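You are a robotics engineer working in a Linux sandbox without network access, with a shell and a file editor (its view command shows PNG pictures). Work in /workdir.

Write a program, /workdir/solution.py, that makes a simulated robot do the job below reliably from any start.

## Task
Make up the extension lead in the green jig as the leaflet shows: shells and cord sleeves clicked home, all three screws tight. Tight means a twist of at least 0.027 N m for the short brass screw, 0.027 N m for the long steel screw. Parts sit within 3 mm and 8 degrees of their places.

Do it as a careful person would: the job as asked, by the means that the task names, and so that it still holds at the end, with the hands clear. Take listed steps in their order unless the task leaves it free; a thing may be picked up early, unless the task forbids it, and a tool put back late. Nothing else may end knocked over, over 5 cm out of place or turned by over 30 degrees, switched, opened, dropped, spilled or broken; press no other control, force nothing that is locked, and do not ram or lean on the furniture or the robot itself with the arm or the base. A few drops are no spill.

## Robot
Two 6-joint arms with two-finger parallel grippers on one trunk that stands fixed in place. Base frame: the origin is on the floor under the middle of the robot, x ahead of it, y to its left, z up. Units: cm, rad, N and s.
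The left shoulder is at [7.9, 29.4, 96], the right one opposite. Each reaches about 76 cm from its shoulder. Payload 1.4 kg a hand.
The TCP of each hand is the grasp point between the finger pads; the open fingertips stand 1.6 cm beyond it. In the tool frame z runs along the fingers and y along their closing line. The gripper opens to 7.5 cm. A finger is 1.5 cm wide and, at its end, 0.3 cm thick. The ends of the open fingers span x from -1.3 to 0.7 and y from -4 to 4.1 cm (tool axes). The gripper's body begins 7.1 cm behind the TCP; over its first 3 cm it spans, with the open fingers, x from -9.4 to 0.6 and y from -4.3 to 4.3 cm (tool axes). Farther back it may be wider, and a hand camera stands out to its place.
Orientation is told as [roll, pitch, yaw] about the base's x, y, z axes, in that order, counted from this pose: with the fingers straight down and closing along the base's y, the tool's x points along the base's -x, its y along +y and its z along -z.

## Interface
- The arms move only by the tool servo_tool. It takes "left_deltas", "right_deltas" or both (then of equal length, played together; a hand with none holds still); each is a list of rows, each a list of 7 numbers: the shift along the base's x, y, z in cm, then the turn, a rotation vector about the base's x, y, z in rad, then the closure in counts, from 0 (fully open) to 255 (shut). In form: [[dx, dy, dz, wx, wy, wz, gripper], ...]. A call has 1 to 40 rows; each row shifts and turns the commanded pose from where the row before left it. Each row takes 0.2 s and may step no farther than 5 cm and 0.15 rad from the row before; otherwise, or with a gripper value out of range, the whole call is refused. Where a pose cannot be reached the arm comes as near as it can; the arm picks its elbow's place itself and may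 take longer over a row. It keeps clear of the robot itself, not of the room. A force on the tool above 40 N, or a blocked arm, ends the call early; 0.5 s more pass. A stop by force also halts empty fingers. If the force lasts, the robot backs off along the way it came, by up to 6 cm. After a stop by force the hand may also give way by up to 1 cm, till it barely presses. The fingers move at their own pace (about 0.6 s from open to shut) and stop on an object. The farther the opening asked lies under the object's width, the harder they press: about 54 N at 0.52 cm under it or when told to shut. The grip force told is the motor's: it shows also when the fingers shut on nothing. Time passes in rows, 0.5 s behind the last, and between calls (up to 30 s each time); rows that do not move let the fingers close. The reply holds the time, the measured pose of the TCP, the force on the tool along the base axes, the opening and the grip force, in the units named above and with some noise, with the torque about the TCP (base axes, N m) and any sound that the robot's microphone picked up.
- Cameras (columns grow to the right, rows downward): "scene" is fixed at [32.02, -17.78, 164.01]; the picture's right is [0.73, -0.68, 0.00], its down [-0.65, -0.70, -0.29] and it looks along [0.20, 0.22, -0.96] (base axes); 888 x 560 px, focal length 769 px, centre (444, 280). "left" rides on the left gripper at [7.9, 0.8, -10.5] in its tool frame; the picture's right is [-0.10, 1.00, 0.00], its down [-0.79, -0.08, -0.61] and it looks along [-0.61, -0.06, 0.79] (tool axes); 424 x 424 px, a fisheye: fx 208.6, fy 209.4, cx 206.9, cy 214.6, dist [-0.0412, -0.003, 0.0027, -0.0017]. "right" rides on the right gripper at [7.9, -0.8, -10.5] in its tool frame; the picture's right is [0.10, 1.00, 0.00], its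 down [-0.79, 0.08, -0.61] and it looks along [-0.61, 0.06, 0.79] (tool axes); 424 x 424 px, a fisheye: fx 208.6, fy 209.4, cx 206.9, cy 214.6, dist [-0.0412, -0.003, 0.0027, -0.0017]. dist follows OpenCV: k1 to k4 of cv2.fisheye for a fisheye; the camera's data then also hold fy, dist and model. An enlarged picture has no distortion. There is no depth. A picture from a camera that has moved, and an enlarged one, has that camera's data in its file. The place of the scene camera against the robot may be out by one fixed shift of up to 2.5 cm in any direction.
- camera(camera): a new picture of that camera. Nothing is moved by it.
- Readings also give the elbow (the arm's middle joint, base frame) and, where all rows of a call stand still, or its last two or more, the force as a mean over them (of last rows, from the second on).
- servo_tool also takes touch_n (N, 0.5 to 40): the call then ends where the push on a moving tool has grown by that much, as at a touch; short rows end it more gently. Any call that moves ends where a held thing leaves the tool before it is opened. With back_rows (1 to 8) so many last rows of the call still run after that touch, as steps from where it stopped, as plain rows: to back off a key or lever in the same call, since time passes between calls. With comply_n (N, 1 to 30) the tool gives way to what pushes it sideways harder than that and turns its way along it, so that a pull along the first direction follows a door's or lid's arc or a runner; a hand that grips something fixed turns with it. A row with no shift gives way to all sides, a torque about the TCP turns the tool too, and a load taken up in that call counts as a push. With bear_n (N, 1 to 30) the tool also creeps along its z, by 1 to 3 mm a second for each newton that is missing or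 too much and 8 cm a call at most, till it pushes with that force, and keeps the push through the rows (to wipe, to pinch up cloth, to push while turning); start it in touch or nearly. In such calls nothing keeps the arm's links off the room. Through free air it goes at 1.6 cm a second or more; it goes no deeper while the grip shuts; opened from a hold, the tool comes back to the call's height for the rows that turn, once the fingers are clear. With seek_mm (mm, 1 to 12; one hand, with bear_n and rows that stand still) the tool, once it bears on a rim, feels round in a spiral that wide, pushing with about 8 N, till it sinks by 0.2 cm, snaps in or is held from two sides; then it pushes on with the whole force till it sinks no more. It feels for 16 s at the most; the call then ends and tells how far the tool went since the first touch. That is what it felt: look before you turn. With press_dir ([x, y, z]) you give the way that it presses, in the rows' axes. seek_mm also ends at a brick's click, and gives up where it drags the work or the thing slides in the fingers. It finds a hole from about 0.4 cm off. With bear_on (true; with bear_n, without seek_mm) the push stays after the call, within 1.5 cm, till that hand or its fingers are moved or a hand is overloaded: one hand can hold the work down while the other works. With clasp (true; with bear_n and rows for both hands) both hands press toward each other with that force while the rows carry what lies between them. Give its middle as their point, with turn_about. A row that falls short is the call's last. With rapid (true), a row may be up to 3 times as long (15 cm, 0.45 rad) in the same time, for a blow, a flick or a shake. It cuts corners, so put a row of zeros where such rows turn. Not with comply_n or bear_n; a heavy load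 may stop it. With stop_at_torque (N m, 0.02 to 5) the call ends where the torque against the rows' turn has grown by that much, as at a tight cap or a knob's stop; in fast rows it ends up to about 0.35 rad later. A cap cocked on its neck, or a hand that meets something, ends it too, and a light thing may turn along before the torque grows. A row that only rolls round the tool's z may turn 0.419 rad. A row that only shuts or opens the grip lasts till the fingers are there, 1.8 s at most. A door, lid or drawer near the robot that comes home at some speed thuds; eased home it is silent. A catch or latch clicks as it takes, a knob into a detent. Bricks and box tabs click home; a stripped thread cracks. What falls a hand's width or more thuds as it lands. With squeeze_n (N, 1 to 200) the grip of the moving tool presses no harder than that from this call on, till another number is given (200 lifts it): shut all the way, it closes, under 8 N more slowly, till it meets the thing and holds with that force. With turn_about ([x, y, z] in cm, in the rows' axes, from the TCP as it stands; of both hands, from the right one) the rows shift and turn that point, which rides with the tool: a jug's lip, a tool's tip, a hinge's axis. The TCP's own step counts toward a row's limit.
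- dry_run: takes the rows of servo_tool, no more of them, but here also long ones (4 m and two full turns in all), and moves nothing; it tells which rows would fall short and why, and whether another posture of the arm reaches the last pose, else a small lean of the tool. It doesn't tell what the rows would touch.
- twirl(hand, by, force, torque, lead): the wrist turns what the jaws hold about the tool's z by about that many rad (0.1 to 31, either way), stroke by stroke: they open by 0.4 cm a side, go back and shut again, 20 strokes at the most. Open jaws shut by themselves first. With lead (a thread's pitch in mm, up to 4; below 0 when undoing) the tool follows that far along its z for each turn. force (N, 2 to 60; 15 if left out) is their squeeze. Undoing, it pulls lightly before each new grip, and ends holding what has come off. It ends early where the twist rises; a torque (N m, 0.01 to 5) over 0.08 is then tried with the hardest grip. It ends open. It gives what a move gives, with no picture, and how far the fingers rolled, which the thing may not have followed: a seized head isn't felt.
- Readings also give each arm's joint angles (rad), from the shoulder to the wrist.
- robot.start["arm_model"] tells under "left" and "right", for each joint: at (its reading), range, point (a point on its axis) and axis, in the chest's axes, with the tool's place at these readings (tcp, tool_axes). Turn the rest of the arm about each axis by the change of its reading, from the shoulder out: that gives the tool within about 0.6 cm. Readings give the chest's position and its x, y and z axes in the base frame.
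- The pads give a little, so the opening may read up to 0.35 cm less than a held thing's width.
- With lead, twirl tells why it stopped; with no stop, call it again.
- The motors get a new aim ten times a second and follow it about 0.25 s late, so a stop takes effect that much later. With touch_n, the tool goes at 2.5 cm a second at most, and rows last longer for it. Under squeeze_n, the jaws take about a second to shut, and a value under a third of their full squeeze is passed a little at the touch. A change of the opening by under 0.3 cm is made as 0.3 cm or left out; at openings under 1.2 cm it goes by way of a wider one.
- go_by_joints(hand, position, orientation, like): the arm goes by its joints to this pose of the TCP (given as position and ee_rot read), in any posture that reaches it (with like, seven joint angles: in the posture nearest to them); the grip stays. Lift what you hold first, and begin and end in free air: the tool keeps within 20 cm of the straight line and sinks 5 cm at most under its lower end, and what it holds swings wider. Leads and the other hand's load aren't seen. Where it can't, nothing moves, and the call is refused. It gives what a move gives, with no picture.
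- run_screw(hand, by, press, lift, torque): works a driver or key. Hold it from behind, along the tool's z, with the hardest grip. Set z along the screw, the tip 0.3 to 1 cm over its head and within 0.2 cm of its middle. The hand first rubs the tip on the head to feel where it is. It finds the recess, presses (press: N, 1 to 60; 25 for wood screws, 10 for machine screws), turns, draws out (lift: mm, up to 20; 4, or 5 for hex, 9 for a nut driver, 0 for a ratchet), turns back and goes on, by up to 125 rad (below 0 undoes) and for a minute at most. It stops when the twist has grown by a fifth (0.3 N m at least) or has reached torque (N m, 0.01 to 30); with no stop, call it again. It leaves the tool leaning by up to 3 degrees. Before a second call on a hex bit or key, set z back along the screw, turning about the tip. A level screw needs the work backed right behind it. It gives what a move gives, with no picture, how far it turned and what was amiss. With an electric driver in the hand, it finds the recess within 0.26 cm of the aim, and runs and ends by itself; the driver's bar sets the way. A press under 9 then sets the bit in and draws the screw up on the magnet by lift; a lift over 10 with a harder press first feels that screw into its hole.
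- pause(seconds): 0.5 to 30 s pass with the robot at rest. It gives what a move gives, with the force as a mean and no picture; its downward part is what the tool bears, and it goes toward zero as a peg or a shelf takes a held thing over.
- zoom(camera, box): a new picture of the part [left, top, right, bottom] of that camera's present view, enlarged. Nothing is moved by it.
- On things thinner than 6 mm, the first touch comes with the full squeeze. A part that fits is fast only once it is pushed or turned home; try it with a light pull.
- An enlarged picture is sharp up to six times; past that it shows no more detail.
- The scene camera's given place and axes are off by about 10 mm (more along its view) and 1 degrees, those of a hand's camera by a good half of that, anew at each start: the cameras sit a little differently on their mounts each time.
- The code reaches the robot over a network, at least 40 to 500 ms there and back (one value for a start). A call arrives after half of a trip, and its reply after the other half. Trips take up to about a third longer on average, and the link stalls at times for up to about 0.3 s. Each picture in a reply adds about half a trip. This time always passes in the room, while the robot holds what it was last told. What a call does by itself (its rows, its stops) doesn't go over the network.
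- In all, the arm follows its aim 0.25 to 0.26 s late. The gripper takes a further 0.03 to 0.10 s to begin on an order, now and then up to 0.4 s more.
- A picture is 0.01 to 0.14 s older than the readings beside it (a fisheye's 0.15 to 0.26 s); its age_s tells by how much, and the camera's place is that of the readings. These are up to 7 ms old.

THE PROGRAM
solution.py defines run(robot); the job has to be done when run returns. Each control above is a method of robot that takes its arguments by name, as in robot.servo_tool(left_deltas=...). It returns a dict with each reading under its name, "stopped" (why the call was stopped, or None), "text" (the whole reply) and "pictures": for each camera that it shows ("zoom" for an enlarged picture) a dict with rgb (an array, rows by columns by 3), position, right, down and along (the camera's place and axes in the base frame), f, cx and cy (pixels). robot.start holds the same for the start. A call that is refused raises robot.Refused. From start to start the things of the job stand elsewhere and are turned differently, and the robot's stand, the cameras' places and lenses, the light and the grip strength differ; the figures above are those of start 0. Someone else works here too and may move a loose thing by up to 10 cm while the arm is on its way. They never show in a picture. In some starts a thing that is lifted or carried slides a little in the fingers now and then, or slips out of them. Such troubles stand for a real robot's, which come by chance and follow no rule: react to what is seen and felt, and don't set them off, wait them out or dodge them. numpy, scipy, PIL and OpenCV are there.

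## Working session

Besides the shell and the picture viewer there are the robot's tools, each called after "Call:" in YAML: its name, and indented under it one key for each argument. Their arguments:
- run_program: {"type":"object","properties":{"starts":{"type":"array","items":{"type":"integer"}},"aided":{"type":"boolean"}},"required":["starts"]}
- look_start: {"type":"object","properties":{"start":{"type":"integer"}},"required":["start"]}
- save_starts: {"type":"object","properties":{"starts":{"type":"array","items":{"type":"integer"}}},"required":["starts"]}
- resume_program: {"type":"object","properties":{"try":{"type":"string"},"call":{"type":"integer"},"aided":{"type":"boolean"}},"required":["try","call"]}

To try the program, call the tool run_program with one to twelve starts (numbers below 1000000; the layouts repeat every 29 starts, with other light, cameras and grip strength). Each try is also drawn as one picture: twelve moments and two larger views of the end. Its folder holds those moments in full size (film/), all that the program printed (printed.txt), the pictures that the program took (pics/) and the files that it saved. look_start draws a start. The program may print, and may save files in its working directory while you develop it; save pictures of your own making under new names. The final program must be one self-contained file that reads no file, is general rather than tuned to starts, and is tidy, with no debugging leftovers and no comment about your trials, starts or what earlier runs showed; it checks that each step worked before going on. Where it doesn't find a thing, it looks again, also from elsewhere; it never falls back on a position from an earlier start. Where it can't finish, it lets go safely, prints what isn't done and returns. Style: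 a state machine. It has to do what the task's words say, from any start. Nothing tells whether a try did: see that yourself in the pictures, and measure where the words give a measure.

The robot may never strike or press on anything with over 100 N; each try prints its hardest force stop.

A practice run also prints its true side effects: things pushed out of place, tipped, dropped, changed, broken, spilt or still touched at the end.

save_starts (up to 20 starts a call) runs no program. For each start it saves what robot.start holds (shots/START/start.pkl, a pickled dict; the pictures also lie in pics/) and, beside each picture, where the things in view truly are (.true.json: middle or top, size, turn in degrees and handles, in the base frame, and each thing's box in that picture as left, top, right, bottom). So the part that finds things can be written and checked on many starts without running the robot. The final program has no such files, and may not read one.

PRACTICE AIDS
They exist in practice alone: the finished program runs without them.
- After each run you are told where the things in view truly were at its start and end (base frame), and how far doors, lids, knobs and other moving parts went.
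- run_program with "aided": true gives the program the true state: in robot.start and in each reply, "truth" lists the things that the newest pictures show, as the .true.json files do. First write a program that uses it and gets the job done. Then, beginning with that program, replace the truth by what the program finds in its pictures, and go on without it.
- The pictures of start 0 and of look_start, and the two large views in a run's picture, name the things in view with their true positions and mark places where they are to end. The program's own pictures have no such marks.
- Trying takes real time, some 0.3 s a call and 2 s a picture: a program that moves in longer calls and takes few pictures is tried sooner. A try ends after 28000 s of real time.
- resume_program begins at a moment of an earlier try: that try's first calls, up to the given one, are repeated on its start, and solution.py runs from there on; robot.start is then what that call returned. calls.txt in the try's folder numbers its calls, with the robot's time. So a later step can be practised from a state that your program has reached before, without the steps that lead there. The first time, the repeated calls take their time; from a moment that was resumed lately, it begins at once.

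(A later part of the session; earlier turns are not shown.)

View /workdir/pics/a.png

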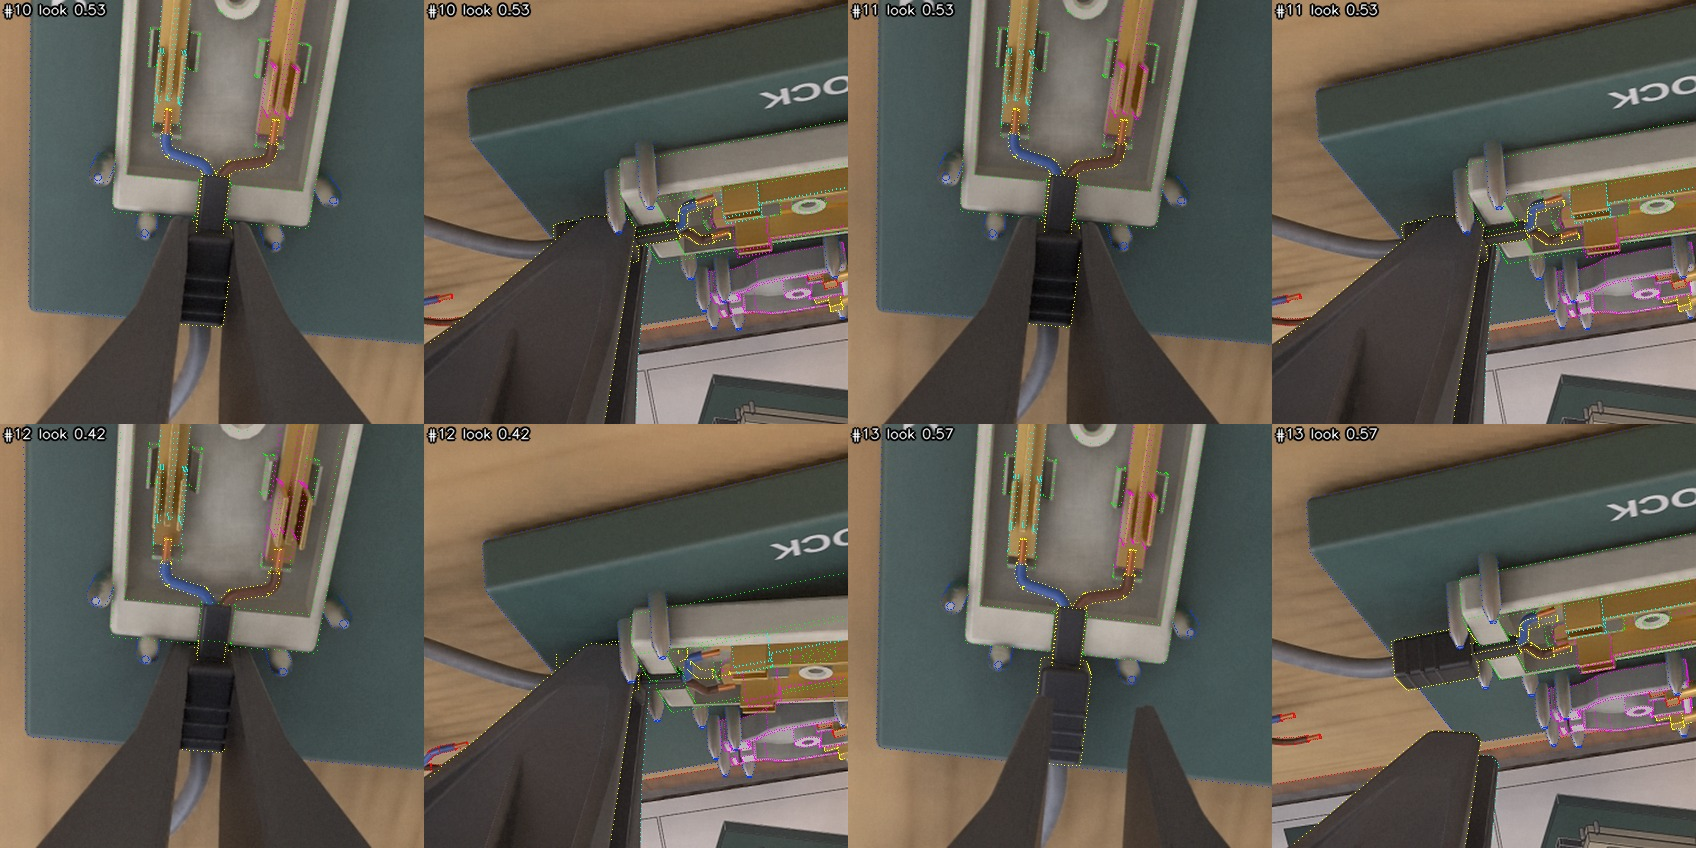

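```bash
cd /workdir; wc -l src/*.py; cat solution.py; cat rs.sh; cat exp.py | head -60
```

```text
   273 src/arm.py
   338 src/cell.py
   262 src/detect.py
   114 src/driving.py
   422 src/fit.py
    78 src/grips.py
    39 src/hand.py
   213 src/handling.py
   152 src/job.py
   137 src/kin.py
   171 src/parts.py
   124 src/passing.py
   159 src/plan.py
    69 src/search.py
  2551 total
import sys; sys.path.insert(0,'/workdir')
from exp import *
def run(robot):
    cell=resume(robot,'048_start0','624')
    LEAFLET; cell.todo=cell.todo[:2]
    cell.run()
#!/bin/bash
# rs.sh run cp [extra python] : solution.py that resumes a checkpoint
cat > /workdir/solution.py <<X
import sys; sys.path.insert(0,'/workdir')
from exp import *
def run(robot):
    cell=resume(robot,'$1','$2')
    $3
    cell.run()
X
from dev import *
TOP=Job
def resume(robot,run,name):
    cell=load(robot,glob.glob('/workdir/runs/*'+run+'*')[-1]+'/cp_%s.pkl'%name)
    if getattr(cell,'part',None) is not None and cell.todo and cell.state.name=='ROUTE': cell.route=Route(cell,cell.part,cell.goal())
    return cell
def truth(name):
    t=getattr(ROB[0],'last_truth',[]); t=t if isinstance(t,list) else t.get('things',[])
    return [x for x in t if name in x.get('name','')]
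def views(cell,arm,point,radius,n=3,dist=15,free=(),rays=None):
    rays=rays or []; point=np.array(point,float)
    for k in range(n):
        c,T=cell.vantage(arm,point,dist,rays)
        if T is None: break
        cell.go(arm,T); rays.append(unit(point-arm.camera.world[:3,3])); cell.look(arm,point,radius,free)
        for b in free: log(short(b),tw(b.T),np.sqrt(np.diag(b.cov)))
def gdesc(h): 
    T=h.T; return '%s tilt=%s x=%s open=%.2f cost=%.2f gT=%s w=%.2f drop=%.2f'%(h.arm.side,np.degrees(np.arcsin(T[2,:2])).round(0),T[:2,0].round(1),h.opening,h.cost,h.grip.T[:3,3].round(2),h.grip.width,h.drop)
_pick,_put=Handling.pick,Handling.put
def pick(s,part,hold,*a,**k): log('PICK',gdesc(hold),tw(part.world)); return _pick(s,part,hold,*a,**k)
def put(s,hold,onto,seat,*a,**k): log('PUT',gdesc(hold),tw(seat)); return _put(s,hold,onto,seat,*a,**k)
Handling.pick,Handling.put=pick,put
def truelog(cell):
    if cell.state.name in('CHECK','NEXT') and (cell.part is not None):
        J=truth('board'); 
        if not J: return
        Jx,Jy=J[0]['centre'][0],J[0]['centre'][1]+3; key=cell.part.kind.split(); key=key[0]+' cord' if 'sleeve' in key else cell.part.kind
        o=[np.array([-(t['centre'][1]-Jy),t['centre'][0]-Jx,t['centre'][2]-73,(t.get('yaw',0)+270)%360-180,t.get('tilt',0)]) for t in truth(key) if 'centre' in t]
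        if o: log('TRUE',min(o,key=lambda v:np.linalg.norm(v[:3]-cell.part.middle)),'est',cell.part.middle.round(2))
HOOK[0]=truelog
```

```bash
cd /workdir; cat src/job.py
```

```text
from driving import *

# ---------------------------------------------------------------- the job, as a state machine

Step = namedtuple("Step", "kind onto seats mouth drops spots", defaults=[()])
POLES = (POLE_Y, -POLE_Y)
BLOCK, PLUG, BLOCK_LID, PLUG_LID = "cream lower shell", "white lower shell", "cream upper shell", "white upper shell"

# A part begins to enter at the mouth's height above its seat, is let go within the drops above it, and is pressed at the spots.
LEAFLET = [
    Step(BLOCK, "jig", [(0, BLOCK_Y, JIG_SEAT)], 1.25, (0, 0.6)),
    Step(PLUG, "jig", [(PLUG_X, PLUG_Y, JIG_SEAT)], 1.05, (0, 0.5)),
    *[Step("prong", PLUG, [(-2.25, y, 0.55) for y in POLES], 0.5, (0, 0.2))] * 2,
    *[Step("rail", BLOCK, [(RAIL_X, y, 0.75) for y in POLES], 0.7, (0, 0.3))] * 2,
    Step("black sleeve", BLOCK, [(4.82, 0, BLOCK_SEAM)], 0.45, (0, 0.1), [(-0.45, 0, 0.14)]),
    Step("white sleeve", PLUG, [(1.87, 0, PLUG_SEAM)], 0.45, (0, 0.1), [(-0.45, 0, 0.14)]),
    Step(BLOCK_LID, BLOCK, [(0, 0, BLOCK_SEAM)], 0.6, (0, 0.4), [(x, 0, 1.13) for x in (-0.5, 2.6, -3.0)]),
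    Step(PLUG_LID, PLUG, [(0, 0, PLUG_SEAM)], 0.5, (0, 0.3), [(x, 0, 0.66) for x in (0.15, -1.1, 0.8)]),
    *[Step("steel screw", BLOCK_LID, [(x, 0, 1.37) for x in BLOCK_SCREWS], 1.56, (0.44, 0.64))] * 2,
    Step("brass screw", PLUG_LID, [(PLUG_SCREW, 0, 0.9)], 1.2, (0.3, 0.6)),
]
SCATTERED = ((BLOCK_LID, 1), ("rail", 2), ("prong", 2), ("brass screw", 1), ("steel screw", 2))
TROUBLES_PER_STEP = 8

State = Enum("State", "SURVEY NEXT FIND PICK ROUTE PASS LAY SEAT CHECK PRESS FETCH TIGHTEN STOW RECOVER FINISH END")


class Job(Driving):
    def __init__(self, robot):
        super().__init__(robot)
        self.todo, self.seated, self.tight = list(LEAFLET), [], []
        self.part = self.route = self.how = self.seat = self.trouble = None
        self.last_seen, self.troubles, self.state = np.array([-24.0, -2.0, 0.0]), 0, State.SURVEY

    def run(self):
        while self.state is not State.END:
            self.note("state", self.state.name)
            try:
                self.state = getattr(self, "on_" + self.state.name.lower())()
            except (Stuck, self.robot.Refused) as trouble:
                self.note("trouble", trouble)
                self.trouble, self.troubles = trouble, self.troubles + 1
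                self.state = State.END if self.state is State.FINISH else State.RECOVER

    @property
    def holder(self):
        return next((arm for arm in self.arms.values() if arm.held is not None), None)

    def loose(self, kind):
        return [part for part in self.parts if part.kind == kind and part not in self.seated]

    def goal(self):
        step = self.todo[0]
        onto = next(body for body in [self.jig] + self.seated if body.kind == step.onto)
        taken = [part.T[:3, 3] for part in self.seated if part.parent is onto]
        free = [seat for seat in step.seats if all(np.linalg.norm(place - seat) > 0.7 for place in taken)]
        return Goal(onto, [shift(*seat) @ S for seat in free for S in likenesses(step.kind)], step.mouth, step.drops)

    def forget(self, part):
        self.last_seen = part.middle
        self.parts.remove(part)
        self.part = None

    # ---- states

    def on_survey(self):
        left, right = self.arms["left"], self.arms["right"]
        right.follow([PARKED])
        self.register(left)
        left.follow([PARKED])
        self.register(right)
        self.parts = [Part(kind, T).doubt((0.05, 0.05, 0.03, 0.01, 0.01, 0.01)) for kind, T in HOMES.items()]
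        self.learn_arm(right, [(0, 0, 0), (12, 0, 0), (-12, -3, 0), (0, 0, 0)])
        self.learn_arm(left, [(-14, -3, 0), (-26, -3, 0), (-4, -3, 0), (-20, -4, 0)])
        for arm in (left, right):
            self.calibrate_fingers(arm)
        shots = self.scan([tile for tile in TILES if -45 < tile[0] < 0 and tile[1] < 7])
        for kind, count in SCATTERED:
            self.locate(kind, shots, count)
        return State.NEXT

    def on_next(self):
        self.part, self.troubles = None, 0
        return State.PICK if self.todo else State.FETCH

    def on_find(self):
        """Look for a part of the present step, in widening rings round where it was last seen."""
        distances = np.linalg.norm((TILES - self.last_seen)[:, :2], axis=1)
        for near, far in ((-1, 7), (7, 15), (15, 28), (28, np.inf)):
            if self.locate(self.todo[0].kind, self.scan([tile for tile, d in zip(TILES, distances) if near < d <= far])):
                return State.PICK
        raise Stuck("no %s is to be seen" % self.todo[0].kind)

    def on_pick(self):
        routes = [Route(self, part, self.goal()) for part in self.loose(self.todo[0].kind)]
        if not routes:
            return State.FIND
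        _, hold, self.route = min(((*route.first_hold(), route) for route in routes), key=lambda option: option[0])
        self.part = self.route.part
        if hold is None:
            raise Stuck("the fingers cannot get at the %s" % self.part.kind)
        self.pick(self.part, hold)
        return State.ROUTE

    def on_route(self):
        arm = self.holder
        if "screw" in self.part.kind:
            self.inspect(arm)
        name, self.how = self.route.next_step(arm)
        return State[name]

    def on_pass(self):
        self.hand_over(self.holder, self.how)
        return State.ROUTE

    def on_lay(self):
        hold, place = self.how
        self.put(hold, self.board, place, 0.6)
        return State.PICK

    def on_seat(self):
        hold, self.seat = self.how
        self.put(hold, self.route.goal.onto, self.seat, self.todo[0].mouth, (-0.35, 0, 0) if "sleeve" in self.part.kind else None)
        self.route = self.how = None
        return State.CHECK

    def on_check(self):
        step, off = self.todo[0], twist(inv(self.seat) @ self.part.T)
        self.note("check", step.kind, off)
        if np.hypot(*off[:2]) > 0.2 or off[2] > (0.55 if step.spots else 0.17) or np.hypot(*off[3:5]) > 0.14:
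            raise Stuck("the %s does not sit in its place" % step.kind)
        if step.spots and "sleeve" not in step.kind:
            return State.PRESS
        self.seated.append(self.part)
        self.todo.pop(0)
        return State.NEXT

    def on_press(self):
        if not any(self.press(self.part, spot) for spot in self.todo[0].spots):
            raise Stuck("the %s does not click" % self.part.kind)
        self.seated.append(self.part)
        self.todo.pop(0)
        return State.NEXT

    def on_fetch(self):
        return State.FINISH

    def on_recover(self):
        return State.FINISH

    def on_finish(self):
        return State.END
```

```bash
cd /workdir; cat src/handling.py
```

```text
from search import *

# ---------------------------------------------------------------- taking parts up and putting them down

HOVER, SQUEEZE, PUSHES = 2.2, 15, (6, 10, 14, 17, 20, 22.5, 25)
PICK_DROPS = (0, 0.04, 0.08)


class Hold:
    """An arm with a grip on a part: the hand's pose, how far it stays too high, the opening to come and go with, the cost."""

    def __init__(self, arm, grip, T, drop, opening, cost):
        self.arm, self.grip, self.T, self.drop, self.opening, self.cost = arm, grip, T, drop, opening, cost


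def sideways(T):
    return T[2, 2] > -0.39


def way_out(T):
    """Upward, but along the faces of the fingers; backward for a hand that comes from the side."""
    return -T[:3, 2] if sideways(T) else unit(UP - T[2, 1] * T[:3, 1])


def backed(T, distance):
    return shift(*distance * way_out(T)) @ T


def strain(arm, *poses):
    """A cost for coming near the arm's limits at these poses; infinite beyond them."""
    cost = 0.0
    for T in poses:
        q = arm.joints_for(T)
        if slack(q) < 0.04 or q[2] < 0.42:
            return np.inf
        cost = max(cost, 0.4 / np.sin(min(q[2] - FORE_BEND, 1.5)) - 0.4 + 3 * max(0, 0.12 - slack(q)))
    return cost


class Handling(Finder):
    def hold(self, arm, part, P, grip, drops=(0,)):
        """The Hold for this grip on the part if it were at P (or so little above it), or None."""
        if grip.T[:3, 2] @ P[2, :3] > -0.4 or strain(arm, P @ grip.T, raised(P @ grip.T, HOVER)) == np.inf:
            return None
        things = self.obstacles(part)
        for drop in drops:
            T = raised(P @ grip.T, drop)
            if gap(arm.solids(T, grip.width), things, 0.1) < 0.05:
                continue
            beside = things + [Body(raised(P, drop), part.solid)]
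            rooms = []
            for margin in (0.55, 0.35, 0.22):
                room = 0.25
                for height in (0.2, 0.9, 1.8):
                    room = room > 0.04 and gap(arm.solids(backed(T, height), grip.width + 2 * margin), beside, room)
                if room > 0.04 and gap(arm.solids(T, grip.width + 2 * margin)[:2], beside, 0.1) > 0.02:
                    rooms.append((4 * max(0, 0.2 - room) + 0.55 - margin, margin))
                    if room >= 0.2:
                        break
            if rooms:
                cost, margin = min(rooms)
                return Hold(arm, grip, T, drop, grip.width + 2 * margin, cost + strain(arm, T, raised(T, HOVER)) + 1.5 * (drop - drops[0]))
        return None

    def sight(self, arms, part, radius=None, also=(), point=None, search=False):
        """Look from one or both hands at a part that should be about where it is known to be, and place it better."""
        point, radius = part.middle if point is None else point, radius or part.solid.radius + 1.5
        shots, cov = [(arm, arm.picture(point, radius)) for arm in arms], part.cov
        holder = next((arm for arm in self.arms.values() if arm.held is part), None)
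        for attempt, search in enumerate((search, True)):
            fit = self.fit(shots, [part, *also], search)
            if attempt == 0 and fit.lengths(self.jig)[1] > 250 and fit.share(self.jig) < 0.28:
                fit.undo()
                self.find_jig(arms[-1])
                fit = self.fit(shots, [part, *also], search)
            if len(shots) > 1 and fit.share(None, shots[1][1]) < 0.35:
                fit.undo()
                shots = shots[:1]
                fit = self.fit(shots, [part, *also], search)
            if fit.share() > 0.33 and fit.evidence(part) > (4 if holder is None else -1.5):
                self.accept(fit)
                return fit
            fit.undo()
            if holder is None:
                part.doubt((0.4, 0.4, 0.1, 0.03, 0.03, 0.15), pose(None, part.middle))
            else:
                part.doubt((0.3, 0.02, 0.3, 0.02, 0.2, 0.02), holder.T @ shift(0, 0, 1))
        part.cov = cov
        raise Lost("the %s is not where it was" % part.kind)

    def eyes(self, arm, part, P, T):
        """The hands that watch the part at P while this hand is at T."""
        points = apply(P, part.solid.outline[::len(part.solid.outline) // 40])
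        return [arm] + [self.other(arm)] * self.post_spotter(arm, apply(P, part.solid.middle), T, points)

    def pick(self, part, hold, squeeze=SQUEEZE, lift=3.0):
        arm, grip = hold.arm, hold.grip
        arm.grip(hold.opening)
        self.go(arm, backed(part.world @ grip.T, HOVER))
        eyes = self.eyes(arm, part, part.world, part.world @ grip.T)
        arm.settle(backed(part.world @ grip.T, HOVER - 0.4), within=(0.25, 0.25, 0.3), angle=0.03)
        part.doubt((0.06, 0.06, 0.02, 0.01, 0.01, 0.02), pose(None, part.middle))
        self.sight(eyes, part)
        arm.settle(backed(part.world @ grip.T, 0.8), within=(0.1, 0.1, 0.15), angle=0.02)
        self.sight(eyes, part)
        T = raised(part.world @ grip.T, hold.drop)
        touches = gap(arm.solids(raised(T, -0.12), hold.opening), self.obstacles(part), 0.1) < 0.02
        if sideways(T):
            arm.settle(T, within=0.07, angle=0.025)
        else:
            arm.lower(raised(T, -0.15 * touches))
        off = twist(inv(part.world @ grip.T) @ arm.T)
        arm.grip(0, squeeze)
        self.note("shut", off, arm.width, grip.width, arm.grip_force)
        if not -0.4 < arm.width - grip.width < 0.2:
            arm.grip(hold.opening)
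            arm.glide(shift(*HOVER * way_out(arm.T)))
            raise Lost("the fingers missed the %s" % part.kind)
        arm.take_over(part, grip, off, (0.07, 0.03, 0.07, 0.03, 0.03, 0.015))
        arm.rise(lift)
        if grip.width > 0.8:
            self.sight(eyes, part)

    def let_go(self, arm, opening, onto=None):
        part, arm.held = arm.held, None
        part.attach(onto)
        arm.grip(opening)
        arm.glide(shift(*(HOVER + 0.4) * way_out(arm.T)), step=0.4)
        part.doubt((0.1, 0.1, 0.15, 0.04, 0.04, 0.04), pose(None, part.middle), anew=True)

    def put(self, hold, onto, seat, mouth, catch=None):
        """Lower the held part onto its seat on another body; it begins to enter at the mouth's height above it.

        A part with a catch (a point in its own axes) is pushed home there before it is let go.
        """
        arm = hold.arm
        part, drop = arm.held, hold.drop

        def aim(height):
            return raised(onto.world @ seat, height) @ inv(part.T)

        def point():
            return apply(part.T, np.r_[part.solid.middle[:2], part.solid.low[2]])

        self.go(arm, aim(mouth + 1.2))
        eyes = self.eyes(arm, part, raised(onto.world @ seat, mouth), aim(mouth))
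        arm.settle(aim(mouth + 0.7), point(), within=(0.25, 0.25, 0.25), angle=0.03)
        self.sight(eyes, part, also=[onto])
        arm.settle(aim(mouth + 0.2), point(), within=(0.06, 0.06, 0.1))
        self.sight(eyes, part, also=[onto])
        arm.settle(aim(mouth + 0.1), point(), within=(0.05, 0.05, 0.15))
        arm.lower(aim(drop + 0.1), point())
        self.note("put", arm.miss(aim(drop), point()), arm.force)
        if catch is not None:
            arm.grip(0, 200)
            self.sight(eyes, part, also=[onto])
            self.push_home(arm, apply(part.T, catch), lambda: self.sight(eyes, part.doubt((.05,.02,.05,.02,.1,.02), arm.T), also=[onto]) and self.note("pushed", twist(inv(onto.world @ seat) @ part.world)))
        self.let_go(arm, hold.opening, onto)
        self.jog_jig()
        part.T = seat
        self.sight(eyes, part, also=[onto])
        self.note("seat", part.kind, twist(inv(seat) @ part.T))

    def presser(self, spot):
        """The arm, and its pose and fingertip's point, for pressing on a spot with shut fingers."""
        def judge(item):
            cost, arm, T, point = item
            room = gap(arm.solids(raised(T, 0.25), 0.0), self.obstacles(), 0.2)
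            return room > 0.03 and (cost + 4 * (0.2 - room), (arm, T, point))

        options = []
        for arm, yaw, pitch in product(self.arms.values(), np.radians(np.arange(0, 360, 30)), np.radians([0, -12, 12, -24, 24])):
            R, point = rz(yaw) @ DOWN @ ry(pitch), pad_point(pitch, 0.03)
            T = pose(R, spot - R @ point)
            cost = strain(arm, T, raised(T, HOVER)) + 3 * (pitch - 0.1) ** 2
            if cost < np.inf:
                cost += 0.1 * np.abs(arm.joints_for(T) - arm.q).sum() + max(0, 0.35 - slack(arm.joints_for(T)))
                options.append((cost, (cost, arm, T, point)))
        best = cheapest(options, judge)[1]
        if best is None:
            raise Stuck("no fingertip gets at the place to be pressed")
        return best

    def push_home(self, arm, point, watch=lambda: 0):
        """Push the hand's point straight down, harder and harder, till something clicks; tells whether it did."""
        led, clicks = np.zeros(6), arm.clicks
        for force in PUSHES:
            step = arm.give(-force * UP, point) - led
            stopped = arm.lead(step, 4, 2)
            led = 0 * led if stopped else led + step
            self.note("press", force, arm.force, apply(arm.T, point))
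            watch()
            if stopped or arm.clicks > clicks:
                break
        arm.lead(-led, 6)
        self.jog_jig()
        return arm.clicks > clicks

    def press(self, part, spot):
        """Press on a spot of a part (its own axes) with shut fingers; tells whether it clicked."""
        arm, T, point = self.presser(apply(part.world, spot))
        arm.grip(0, SQUEEZE)
        self.go(arm, raised(T, 1.6))
        for height, within in ((1.2, 0.25), (0.5, 0.07)):
            arm.settle(raised(T, height), point, within=(within, within, 0.3), angle=0.03)
            self.sight([arm], part, also=[part.parent])
            T = shift(*apply(part.world, spot) - apply(T, point)) @ T
        arm.lower(raised(T, -0.1), point, 0.1)
        clicked = self.push_home(arm, point)
        arm.rise(HOVER)
        part.doubt((0.05, 0.05, 0.2, 0.04, 0.04, 0.02), pose(None, part.middle), anew=True)
        self.sight([arm], part, also=[part.parent])
        return clicked
```

```bash
cd /workdir; cat src/arm.py
```

```text
from hand import *

# ---------------------------------------------------------------- one arm

STIFFNESS = np.array([80.0, 80.0, 80.0, 11.0, 11.0, 11.0])
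JOINT_OFFSET = np.radians([1.0, 1.0, 1.0, 2.0, 2.3, 3.0])
TOOL_OFFSET = np.array([0.15, 0.15, 0.15, 0.006, 0.006, 0.0])
JOINT_SLOP = np.radians([0.09, 0.07, 0.09, 0.14, 0.14, 0.18])
PARKED = np.array([0.0, 0.0, 1.9, 1.0, 0.0, 0.0])
FISHEYE_F, FISHEYE_K1 = 209.0, -0.043


class Stuck(Exception):
    """A step could not be done as it was meant."""


class Lost(Stuck):
    """A part is not where it was thought to be."""


class Grip:
    """The hand's pose on a part, the part's width there, and how awkward the grip is."""

    def __init__(self, T, width, cost=0.0):
        self.T, self.width, self.cost = T, width, cost


def between(A, B, t):
    return pose(rot(t * rotvec(B[:3, :3] @ A[:3, :3].T)) @ A[:3, :3], A[:3, 3] + t * (B[:3, 3] - A[:3, 3]))


def raised(T, z):
    return shift(0, 0, z) @ T


class Arm:
    """Keeps the command, the readings and a filter's estimate of where the hand truly is.

    The filter's state is the place of the arm's base on the board, that of the hand on the wrist,
    a fixed offset of each joint, and a slop of each joint that is forgotten as the arm moves.
    """

    def __init__(self, robot, side):
        self.robot, self.side = robot, side
        self.command = self.read = read_pose(side, robot.start)
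        self.q = inverse(side, self.read)
        picture = robot.start["pictures"][side]
        self.told_mount = inv(self.read) @ camera_pose(picture)
        self.lens = (picture["f"], np.array([picture["cx"], picture["cy"]]))
        self.base, self.tool, self.errors = np.eye(4), np.eye(4), np.zeros(12)
        self.P = np.diag(np.r_[np.zeros(6), TOOL_OFFSET, JOINT_OFFSET, JOINT_SLOP] ** 2)
        self.hand = Body(self.read, palm(side))
        self.camera = Body(self.told_mount, None, self.hand)
        self.housing = Body(np.eye(4), CAMERA_HOUSING, self.camera)
        self.fingers = [Body(np.eye(4), FINGERS[sign], self.hand) for sign in (1, -1)]
        self.opening, self.squeeze, self.held, self.wood = OPEN, None, None, None
        self.meant_grip, self.shut_width, self.clicks = None, 0.0, 0
        self.take(robot.start)

    @property
    def bodies(self):
        return [self.hand, self.housing] + self.fingers

    @property
    def T(self):
        return self.hand.T

    def present_grip(self):
        return Grip(inv(self.held.T), self.meant_grip.width)

    def take_over(self, part, grip, off, spread):
        """Count the part as held, with a grip that the hand missed by a small motion; shutting takes out some of that."""
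        self.held, self.meant_grip, self.shut_width = part, grip, self.width
        part.parent, part.T = self.hand, inv(grip.T @ motion(off * (1, 0, 1, 0.5, 1, 0)))
        part.doubt(spread, self.T @ shift(0, 0, TIP_Z), anew=True)

    def solids(self, T, opening=None, loaded=False):
        """The hand's solids, and with it its load's, each with its pose if the hand is at T."""
        half = (self.width if opening is None else opening) / 2
        found = [(T @ shift(0, sign * half, 0), FINGERS[sign]) for sign in (1, -1)]
        found += [(T, self.hand.solid), (T @ self.camera.T, CAMERA_HOUSING)]
        return found + ([(T @ self.held.T, self.held.solid)] if loaded and self.held is not None else [])

    # ---- estimate

    def take(self, reply):
        self.width, self.grip_force = reply[self.side + "_grip_width"], reply[self.side + "_grip_force"]
        force = reply.get(self.side + "_mean force", reply[self.side + "_ft_force"])
        self.force = self.base[:3, :3] @ force
        self.torque = self.base[:3, :3] @ reply[self.side + "_torque"]
        for body, sign in zip(self.fingers, (1, -1)):
            body.T = shift(0, sign * self.width / 2, 0)
        self.moved_to(read_pose(self.side, reply))

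    def moved_to(self, read):
        q = inverse(self.side, read)
        q = self.q if q is None else q
        step = np.abs(q - self.q)
        kept = np.r_[np.ones(18), np.exp(-step.max() / 0.25 - 0.15 * np.minimum(step / 0.004, 1))]
        self.errors[6:] *= kept[18:]
        self.P = self.P * np.outer(kept, kept) + np.diag(np.r_[np.zeros(18), JOINT_SLOP ** 2 * (1 - kept[18:] ** 2)])
        self.read, self.q = read, q
        self.predict()

    def predict(self):
        q = self.q + self.errors[:6] + self.errors[6:]
        T = forward(self.side, q) @ self.tool
        joints = adjoint(pose(T[:3, :3].T)) @ jacobian(self.side, q, T[:3, 3])
        self.rates = np.hstack([adjoint(inv(T)), np.eye(6), joints, joints])
        self.hand.T = self.predicted = self.base @ T
        self.hand.cov = self.predicted_cov = self.rates @ self.P @ self.rates.T + 1e-9 * np.eye(6)

    def learn(self):
        """Take over into the filter what a fit has made of the hand's pose."""
        gain = self.P @ self.rates.T @ np.linalg.inv(self.predicted_cov)
        fitted = self.hand.T
        self.P = self.P - gain @ (self.predicted_cov - self.hand.cov) @ gain.T
        for _ in range(2):
            change = gain @ twist(inv(self.predicted) @ fitted)
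            self.base, self.tool = self.base @ motion(change[:6]), self.tool @ motion(change[6:12])
            self.errors = self.errors + change[12:]
            self.predict()

    def loosen(self):
        """Allow for more slop in the joints, in a posture unlike those that the filter has learnt from."""
        self.P[18:, 18:] += np.diag(4 * JOINT_SLOP) ** 2
        self.predict()

    def move_fingers(self, change):
        """The fingers lie by this change (tool axes) from where the camera was thought to have them."""
        self.tool, self.camera.T = self.tool @ change, inv(change) @ self.camera.T
        self.predict()

    def joints_for(self, T):
        """The joint readings at which the hand would be at T, or None."""
        q = inverse(self.side, inv(self.base) @ T @ inv(self.tool))
        return None if q is None else q - self.errors[:6] - self.errors[6:]

    def pose_at(self, q):
        return self.base @ forward(self.side, q + self.errors[:6] + self.errors[6:]) @ self.tool

    # ---- pictures

    def picture(self, point, radius):
        """An enlarged picture of a ball of that radius round the point."""
        p = apply(inv(self.camera.world), point)
        off = np.arctan2(np.hypot(p[0], p[1]), p[2])
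        f, centre = self.lens
        middle = centre + f * off * (1 + FISHEYE_K1 * off ** 2) * p[:2] / max(np.hypot(p[0], p[1]), 1e-6)
        half = int(np.clip(f * np.arctan(radius / np.linalg.norm(p)), 35, 150))
        u, v = (int(c) for c in np.clip(middle, 25 + half, 399 - half))
        picture = self.robot.zoom(camera=self.side, box=[u - half, v - half, u + half, v + half])["pictures"]["zoom"]
        self.moved_to(camera_pose(picture) @ inv(self.told_mount))
        lens = Body(np.eye(4), None, self.camera).doubt((0.01, 0.01, 0.005 * np.linalg.norm(p), 0.001, 0.001, 0.001))
        return Shot(picture, lens)

    def links(self, q):
        """Points along the middle of the arm, from the elbow to the palm, in the robot's own frame."""
        T, points, _ = chain(self.side, q)
        knots = [points[2], points[3], points[4], apply(T, (-TCP_OFFSET, 0, -9))]
        return np.vstack([np.linspace(a, b, 5) for a, b in zip(knots[:-1], knots[1:])])

    # ---- motion

    def row(self, T):
        """The row that takes the command to T, as nearly as its rounded numbers can."""
        step = np.round(T[:3, 3] - self.command[:3, 3], 2)
        turn = np.round(rotvec(T[:3, :3] @ self.command[:3, :3].T), 3)
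        self.command = pose(rot(turn) @ self.command[:3, :3], self.command[:3, 3] + step)
        return [float(v) for v in (*step, *turn, 255 * (1 - self.opening / OPEN))]

    def send(self, commands, **options):
        """Play commanded poses (base frame), one a row; None stands still. Tells why it was stopped, if it was."""
        if self.squeeze is not None:
            options["squeeze_n"], self.squeeze = self.squeeze, None
        for k in range(0, len(commands), 40):
            rows = [self.row(self.command if T is None else T) for T in commands[k:k + 40]]
            self.reply = self.robot.servo_tool(**{self.side + "_deltas": rows}, **options)
            self.take(self.reply)
            self.clicks += any(line.startswith("heard") and ("snap" in line or "click" in line) for line in self.reply["text"].splitlines())
            if self.reply["stopped"]:
                self.command = self.read
            if self.held is not None and self.opening == 0 and self.width < 0.6 * self.shut_width + 0.02:
                raise Lost("the %s has slipped out" % self.held.kind)
            if self.reply["stopped"]:
                return self.reply["stopped"]
        return None

    def follow(self, postures, speed=1.0):
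        """Go through joint postures, easing in and out."""
        lag = twist(inv(self.read) @ self.command)
        if np.linalg.norm(lag[:3]) > 1.6 or np.linalg.norm(lag[3:]) > 0.045:
            self.command = self.read
        start = inverse(self.side, self.command)
        knots = np.array([self.q if start is None else start] + list(postures))
        fine = np.vstack([np.linspace(a, b, 12, endpoint=False) for a, b in zip(knots[:-1], knots[1:])] + [knots[-1:]])
        poses = [forward(self.side, q) for q in fine]
        steps = [twist(inv(A) @ B) for A, B in zip(poses[:-1], poses[1:])]
        elbow = np.abs(np.diff(fine[:, 2])) / np.clip(0.2 * (fine[1:, 2] - FORE_BEND), 0.03, 0.16)
        cost = np.r_[0, np.cumsum([max(np.linalg.norm(s[:3]) / 2.6, np.linalg.norm(s[3:]) / 0.105, e, 1e-6) for s, e in zip(steps, elbow)])]
        count = int(cost[-1] / speed) + 4
        pace = np.minimum(np.minimum(np.arange(count) + 1, count - np.arange(count)), 3)
        times = np.cumsum(pace) / pace.sum() * cost[-1]
        path = np.array([np.interp(times, cost, column) for column in fine.T]).T
        return self.send([forward(self.side, q) for q in path] + [None] * 2)

    def glide(self, change, step=0.25, rest=1, **options):
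        """Move the command in a straight line by a change of pose told on the board."""
        end = inv(self.base) @ change @ self.base @ self.command
        s = twist(inv(self.command) @ end)
        count = int(max(np.linalg.norm(s[:3]) / step, np.linalg.norm(s[3:]) / min(0.1, step / 8))) + 1
        return self.send([between(self.command, end, (k + 1) / count) for k in range(count)] + [None] * rest, **options)

    def miss(self, T, point):
        """How far the hand's point (tool axes) and its turn are from where the pose T has them."""
        return apply(T, point) - apply(self.T, point), rotvec(T[:3, :3] @ self.T[:3, :3].T)

    def nudge(self, offset, turn=(0, 0, 0), point=(0, 0, TIP_Z), **options):
        pivot = apply(self.T, point)
        return self.glide(pose(rot(turn), pivot + offset) @ pose(None, -pivot), **options)

    def settle(self, T, point=(0, 0, TIP_Z), within=(0.04, 0.04, 0.08), angle=0.012, tries=8):
        """Correct by the readings till the point is that near (board axes) to where T has it."""
        for k in range(tries + 1):
            offset, turn = self.miss(T, point)
            if (np.abs(offset) < within).all() and np.linalg.norm(turn) < angle:
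                return True
            if k < tries:
                gain = 0.9 if np.linalg.norm(offset) > 0.25 else 0.65
                self.nudge(gain * offset, 0.7 * turn, point, step=0.3)
        return False

    def lower(self, T, point=(0, 0, TIP_Z), within=0.07, step=0.3):
        """Go down to T in short steps, keeping the point over its place; tells how far above it the hand stays."""
        idle = 0.0
        for _ in range(24):
            offset, turn = self.miss(T, point)
            if offset[2] > -0.06 or idle > 1.3:
                break
            sink = min(0.03 - offset[2] + 0.5 * idle, step) * np.clip(2.2 - np.linalg.norm(offset[:2]) / within, 0.15, 1)
            self.nudge(np.r_[0.65 * offset[:2], -sink], 0.6 * turn, point, step=0.2)
            sunk = self.miss(T, point)[0][2] - offset[2]
            idle = max(0, idle + sink - 2 * max(sunk, 0))
        return -self.miss(T, point)[0][2]

    def rise(self, height, point=(0, 0, TIP_Z), step=0.4):
        """Go straight up till the readings show about that height gained."""
        T = raised(self.T, height)
        for _ in range(5):
            offset, _ = self.miss(T, point)
            if offset[2] < 0.15:
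                break
            self.nudge(np.r_[0.6 * offset[:2], offset[2] + 0.3], point=point, step=step)

    def roll(self, angle, step=0.14, rest=1, **options):
        """Turn the last joint alone."""
        return self.lead(np.array([0, 0, 0, 0, 0, angle]), int(abs(angle) / step) + 1, rest, **options)

    def grip(self, opening, squeeze=None):
        self.opening, self.squeeze = float(np.clip(opening, 0, OPEN)), squeeze
        self.send([None] * 2)

    def give(self, force, point):
        """By how much each soft joint has to be led on for the hand's point to press with that force (board axes)."""
        J = jacobian(self.side, self.q, apply(self.read, point))[:3]
        return J.T @ (self.base[:3, :3].T @ force) / 100 / STIFFNESS

    def lead(self, change, count=8, rest=1, **options):
        """Move the command evenly by a change of the joint angles."""
        start = inverse(self.side, self.command)
        start = self.q if start is None else start
        path = [forward(self.side, start + change * (k + 1) / count) for k in range(count)]
        return self.send(path + [None] * rest, **options)
```

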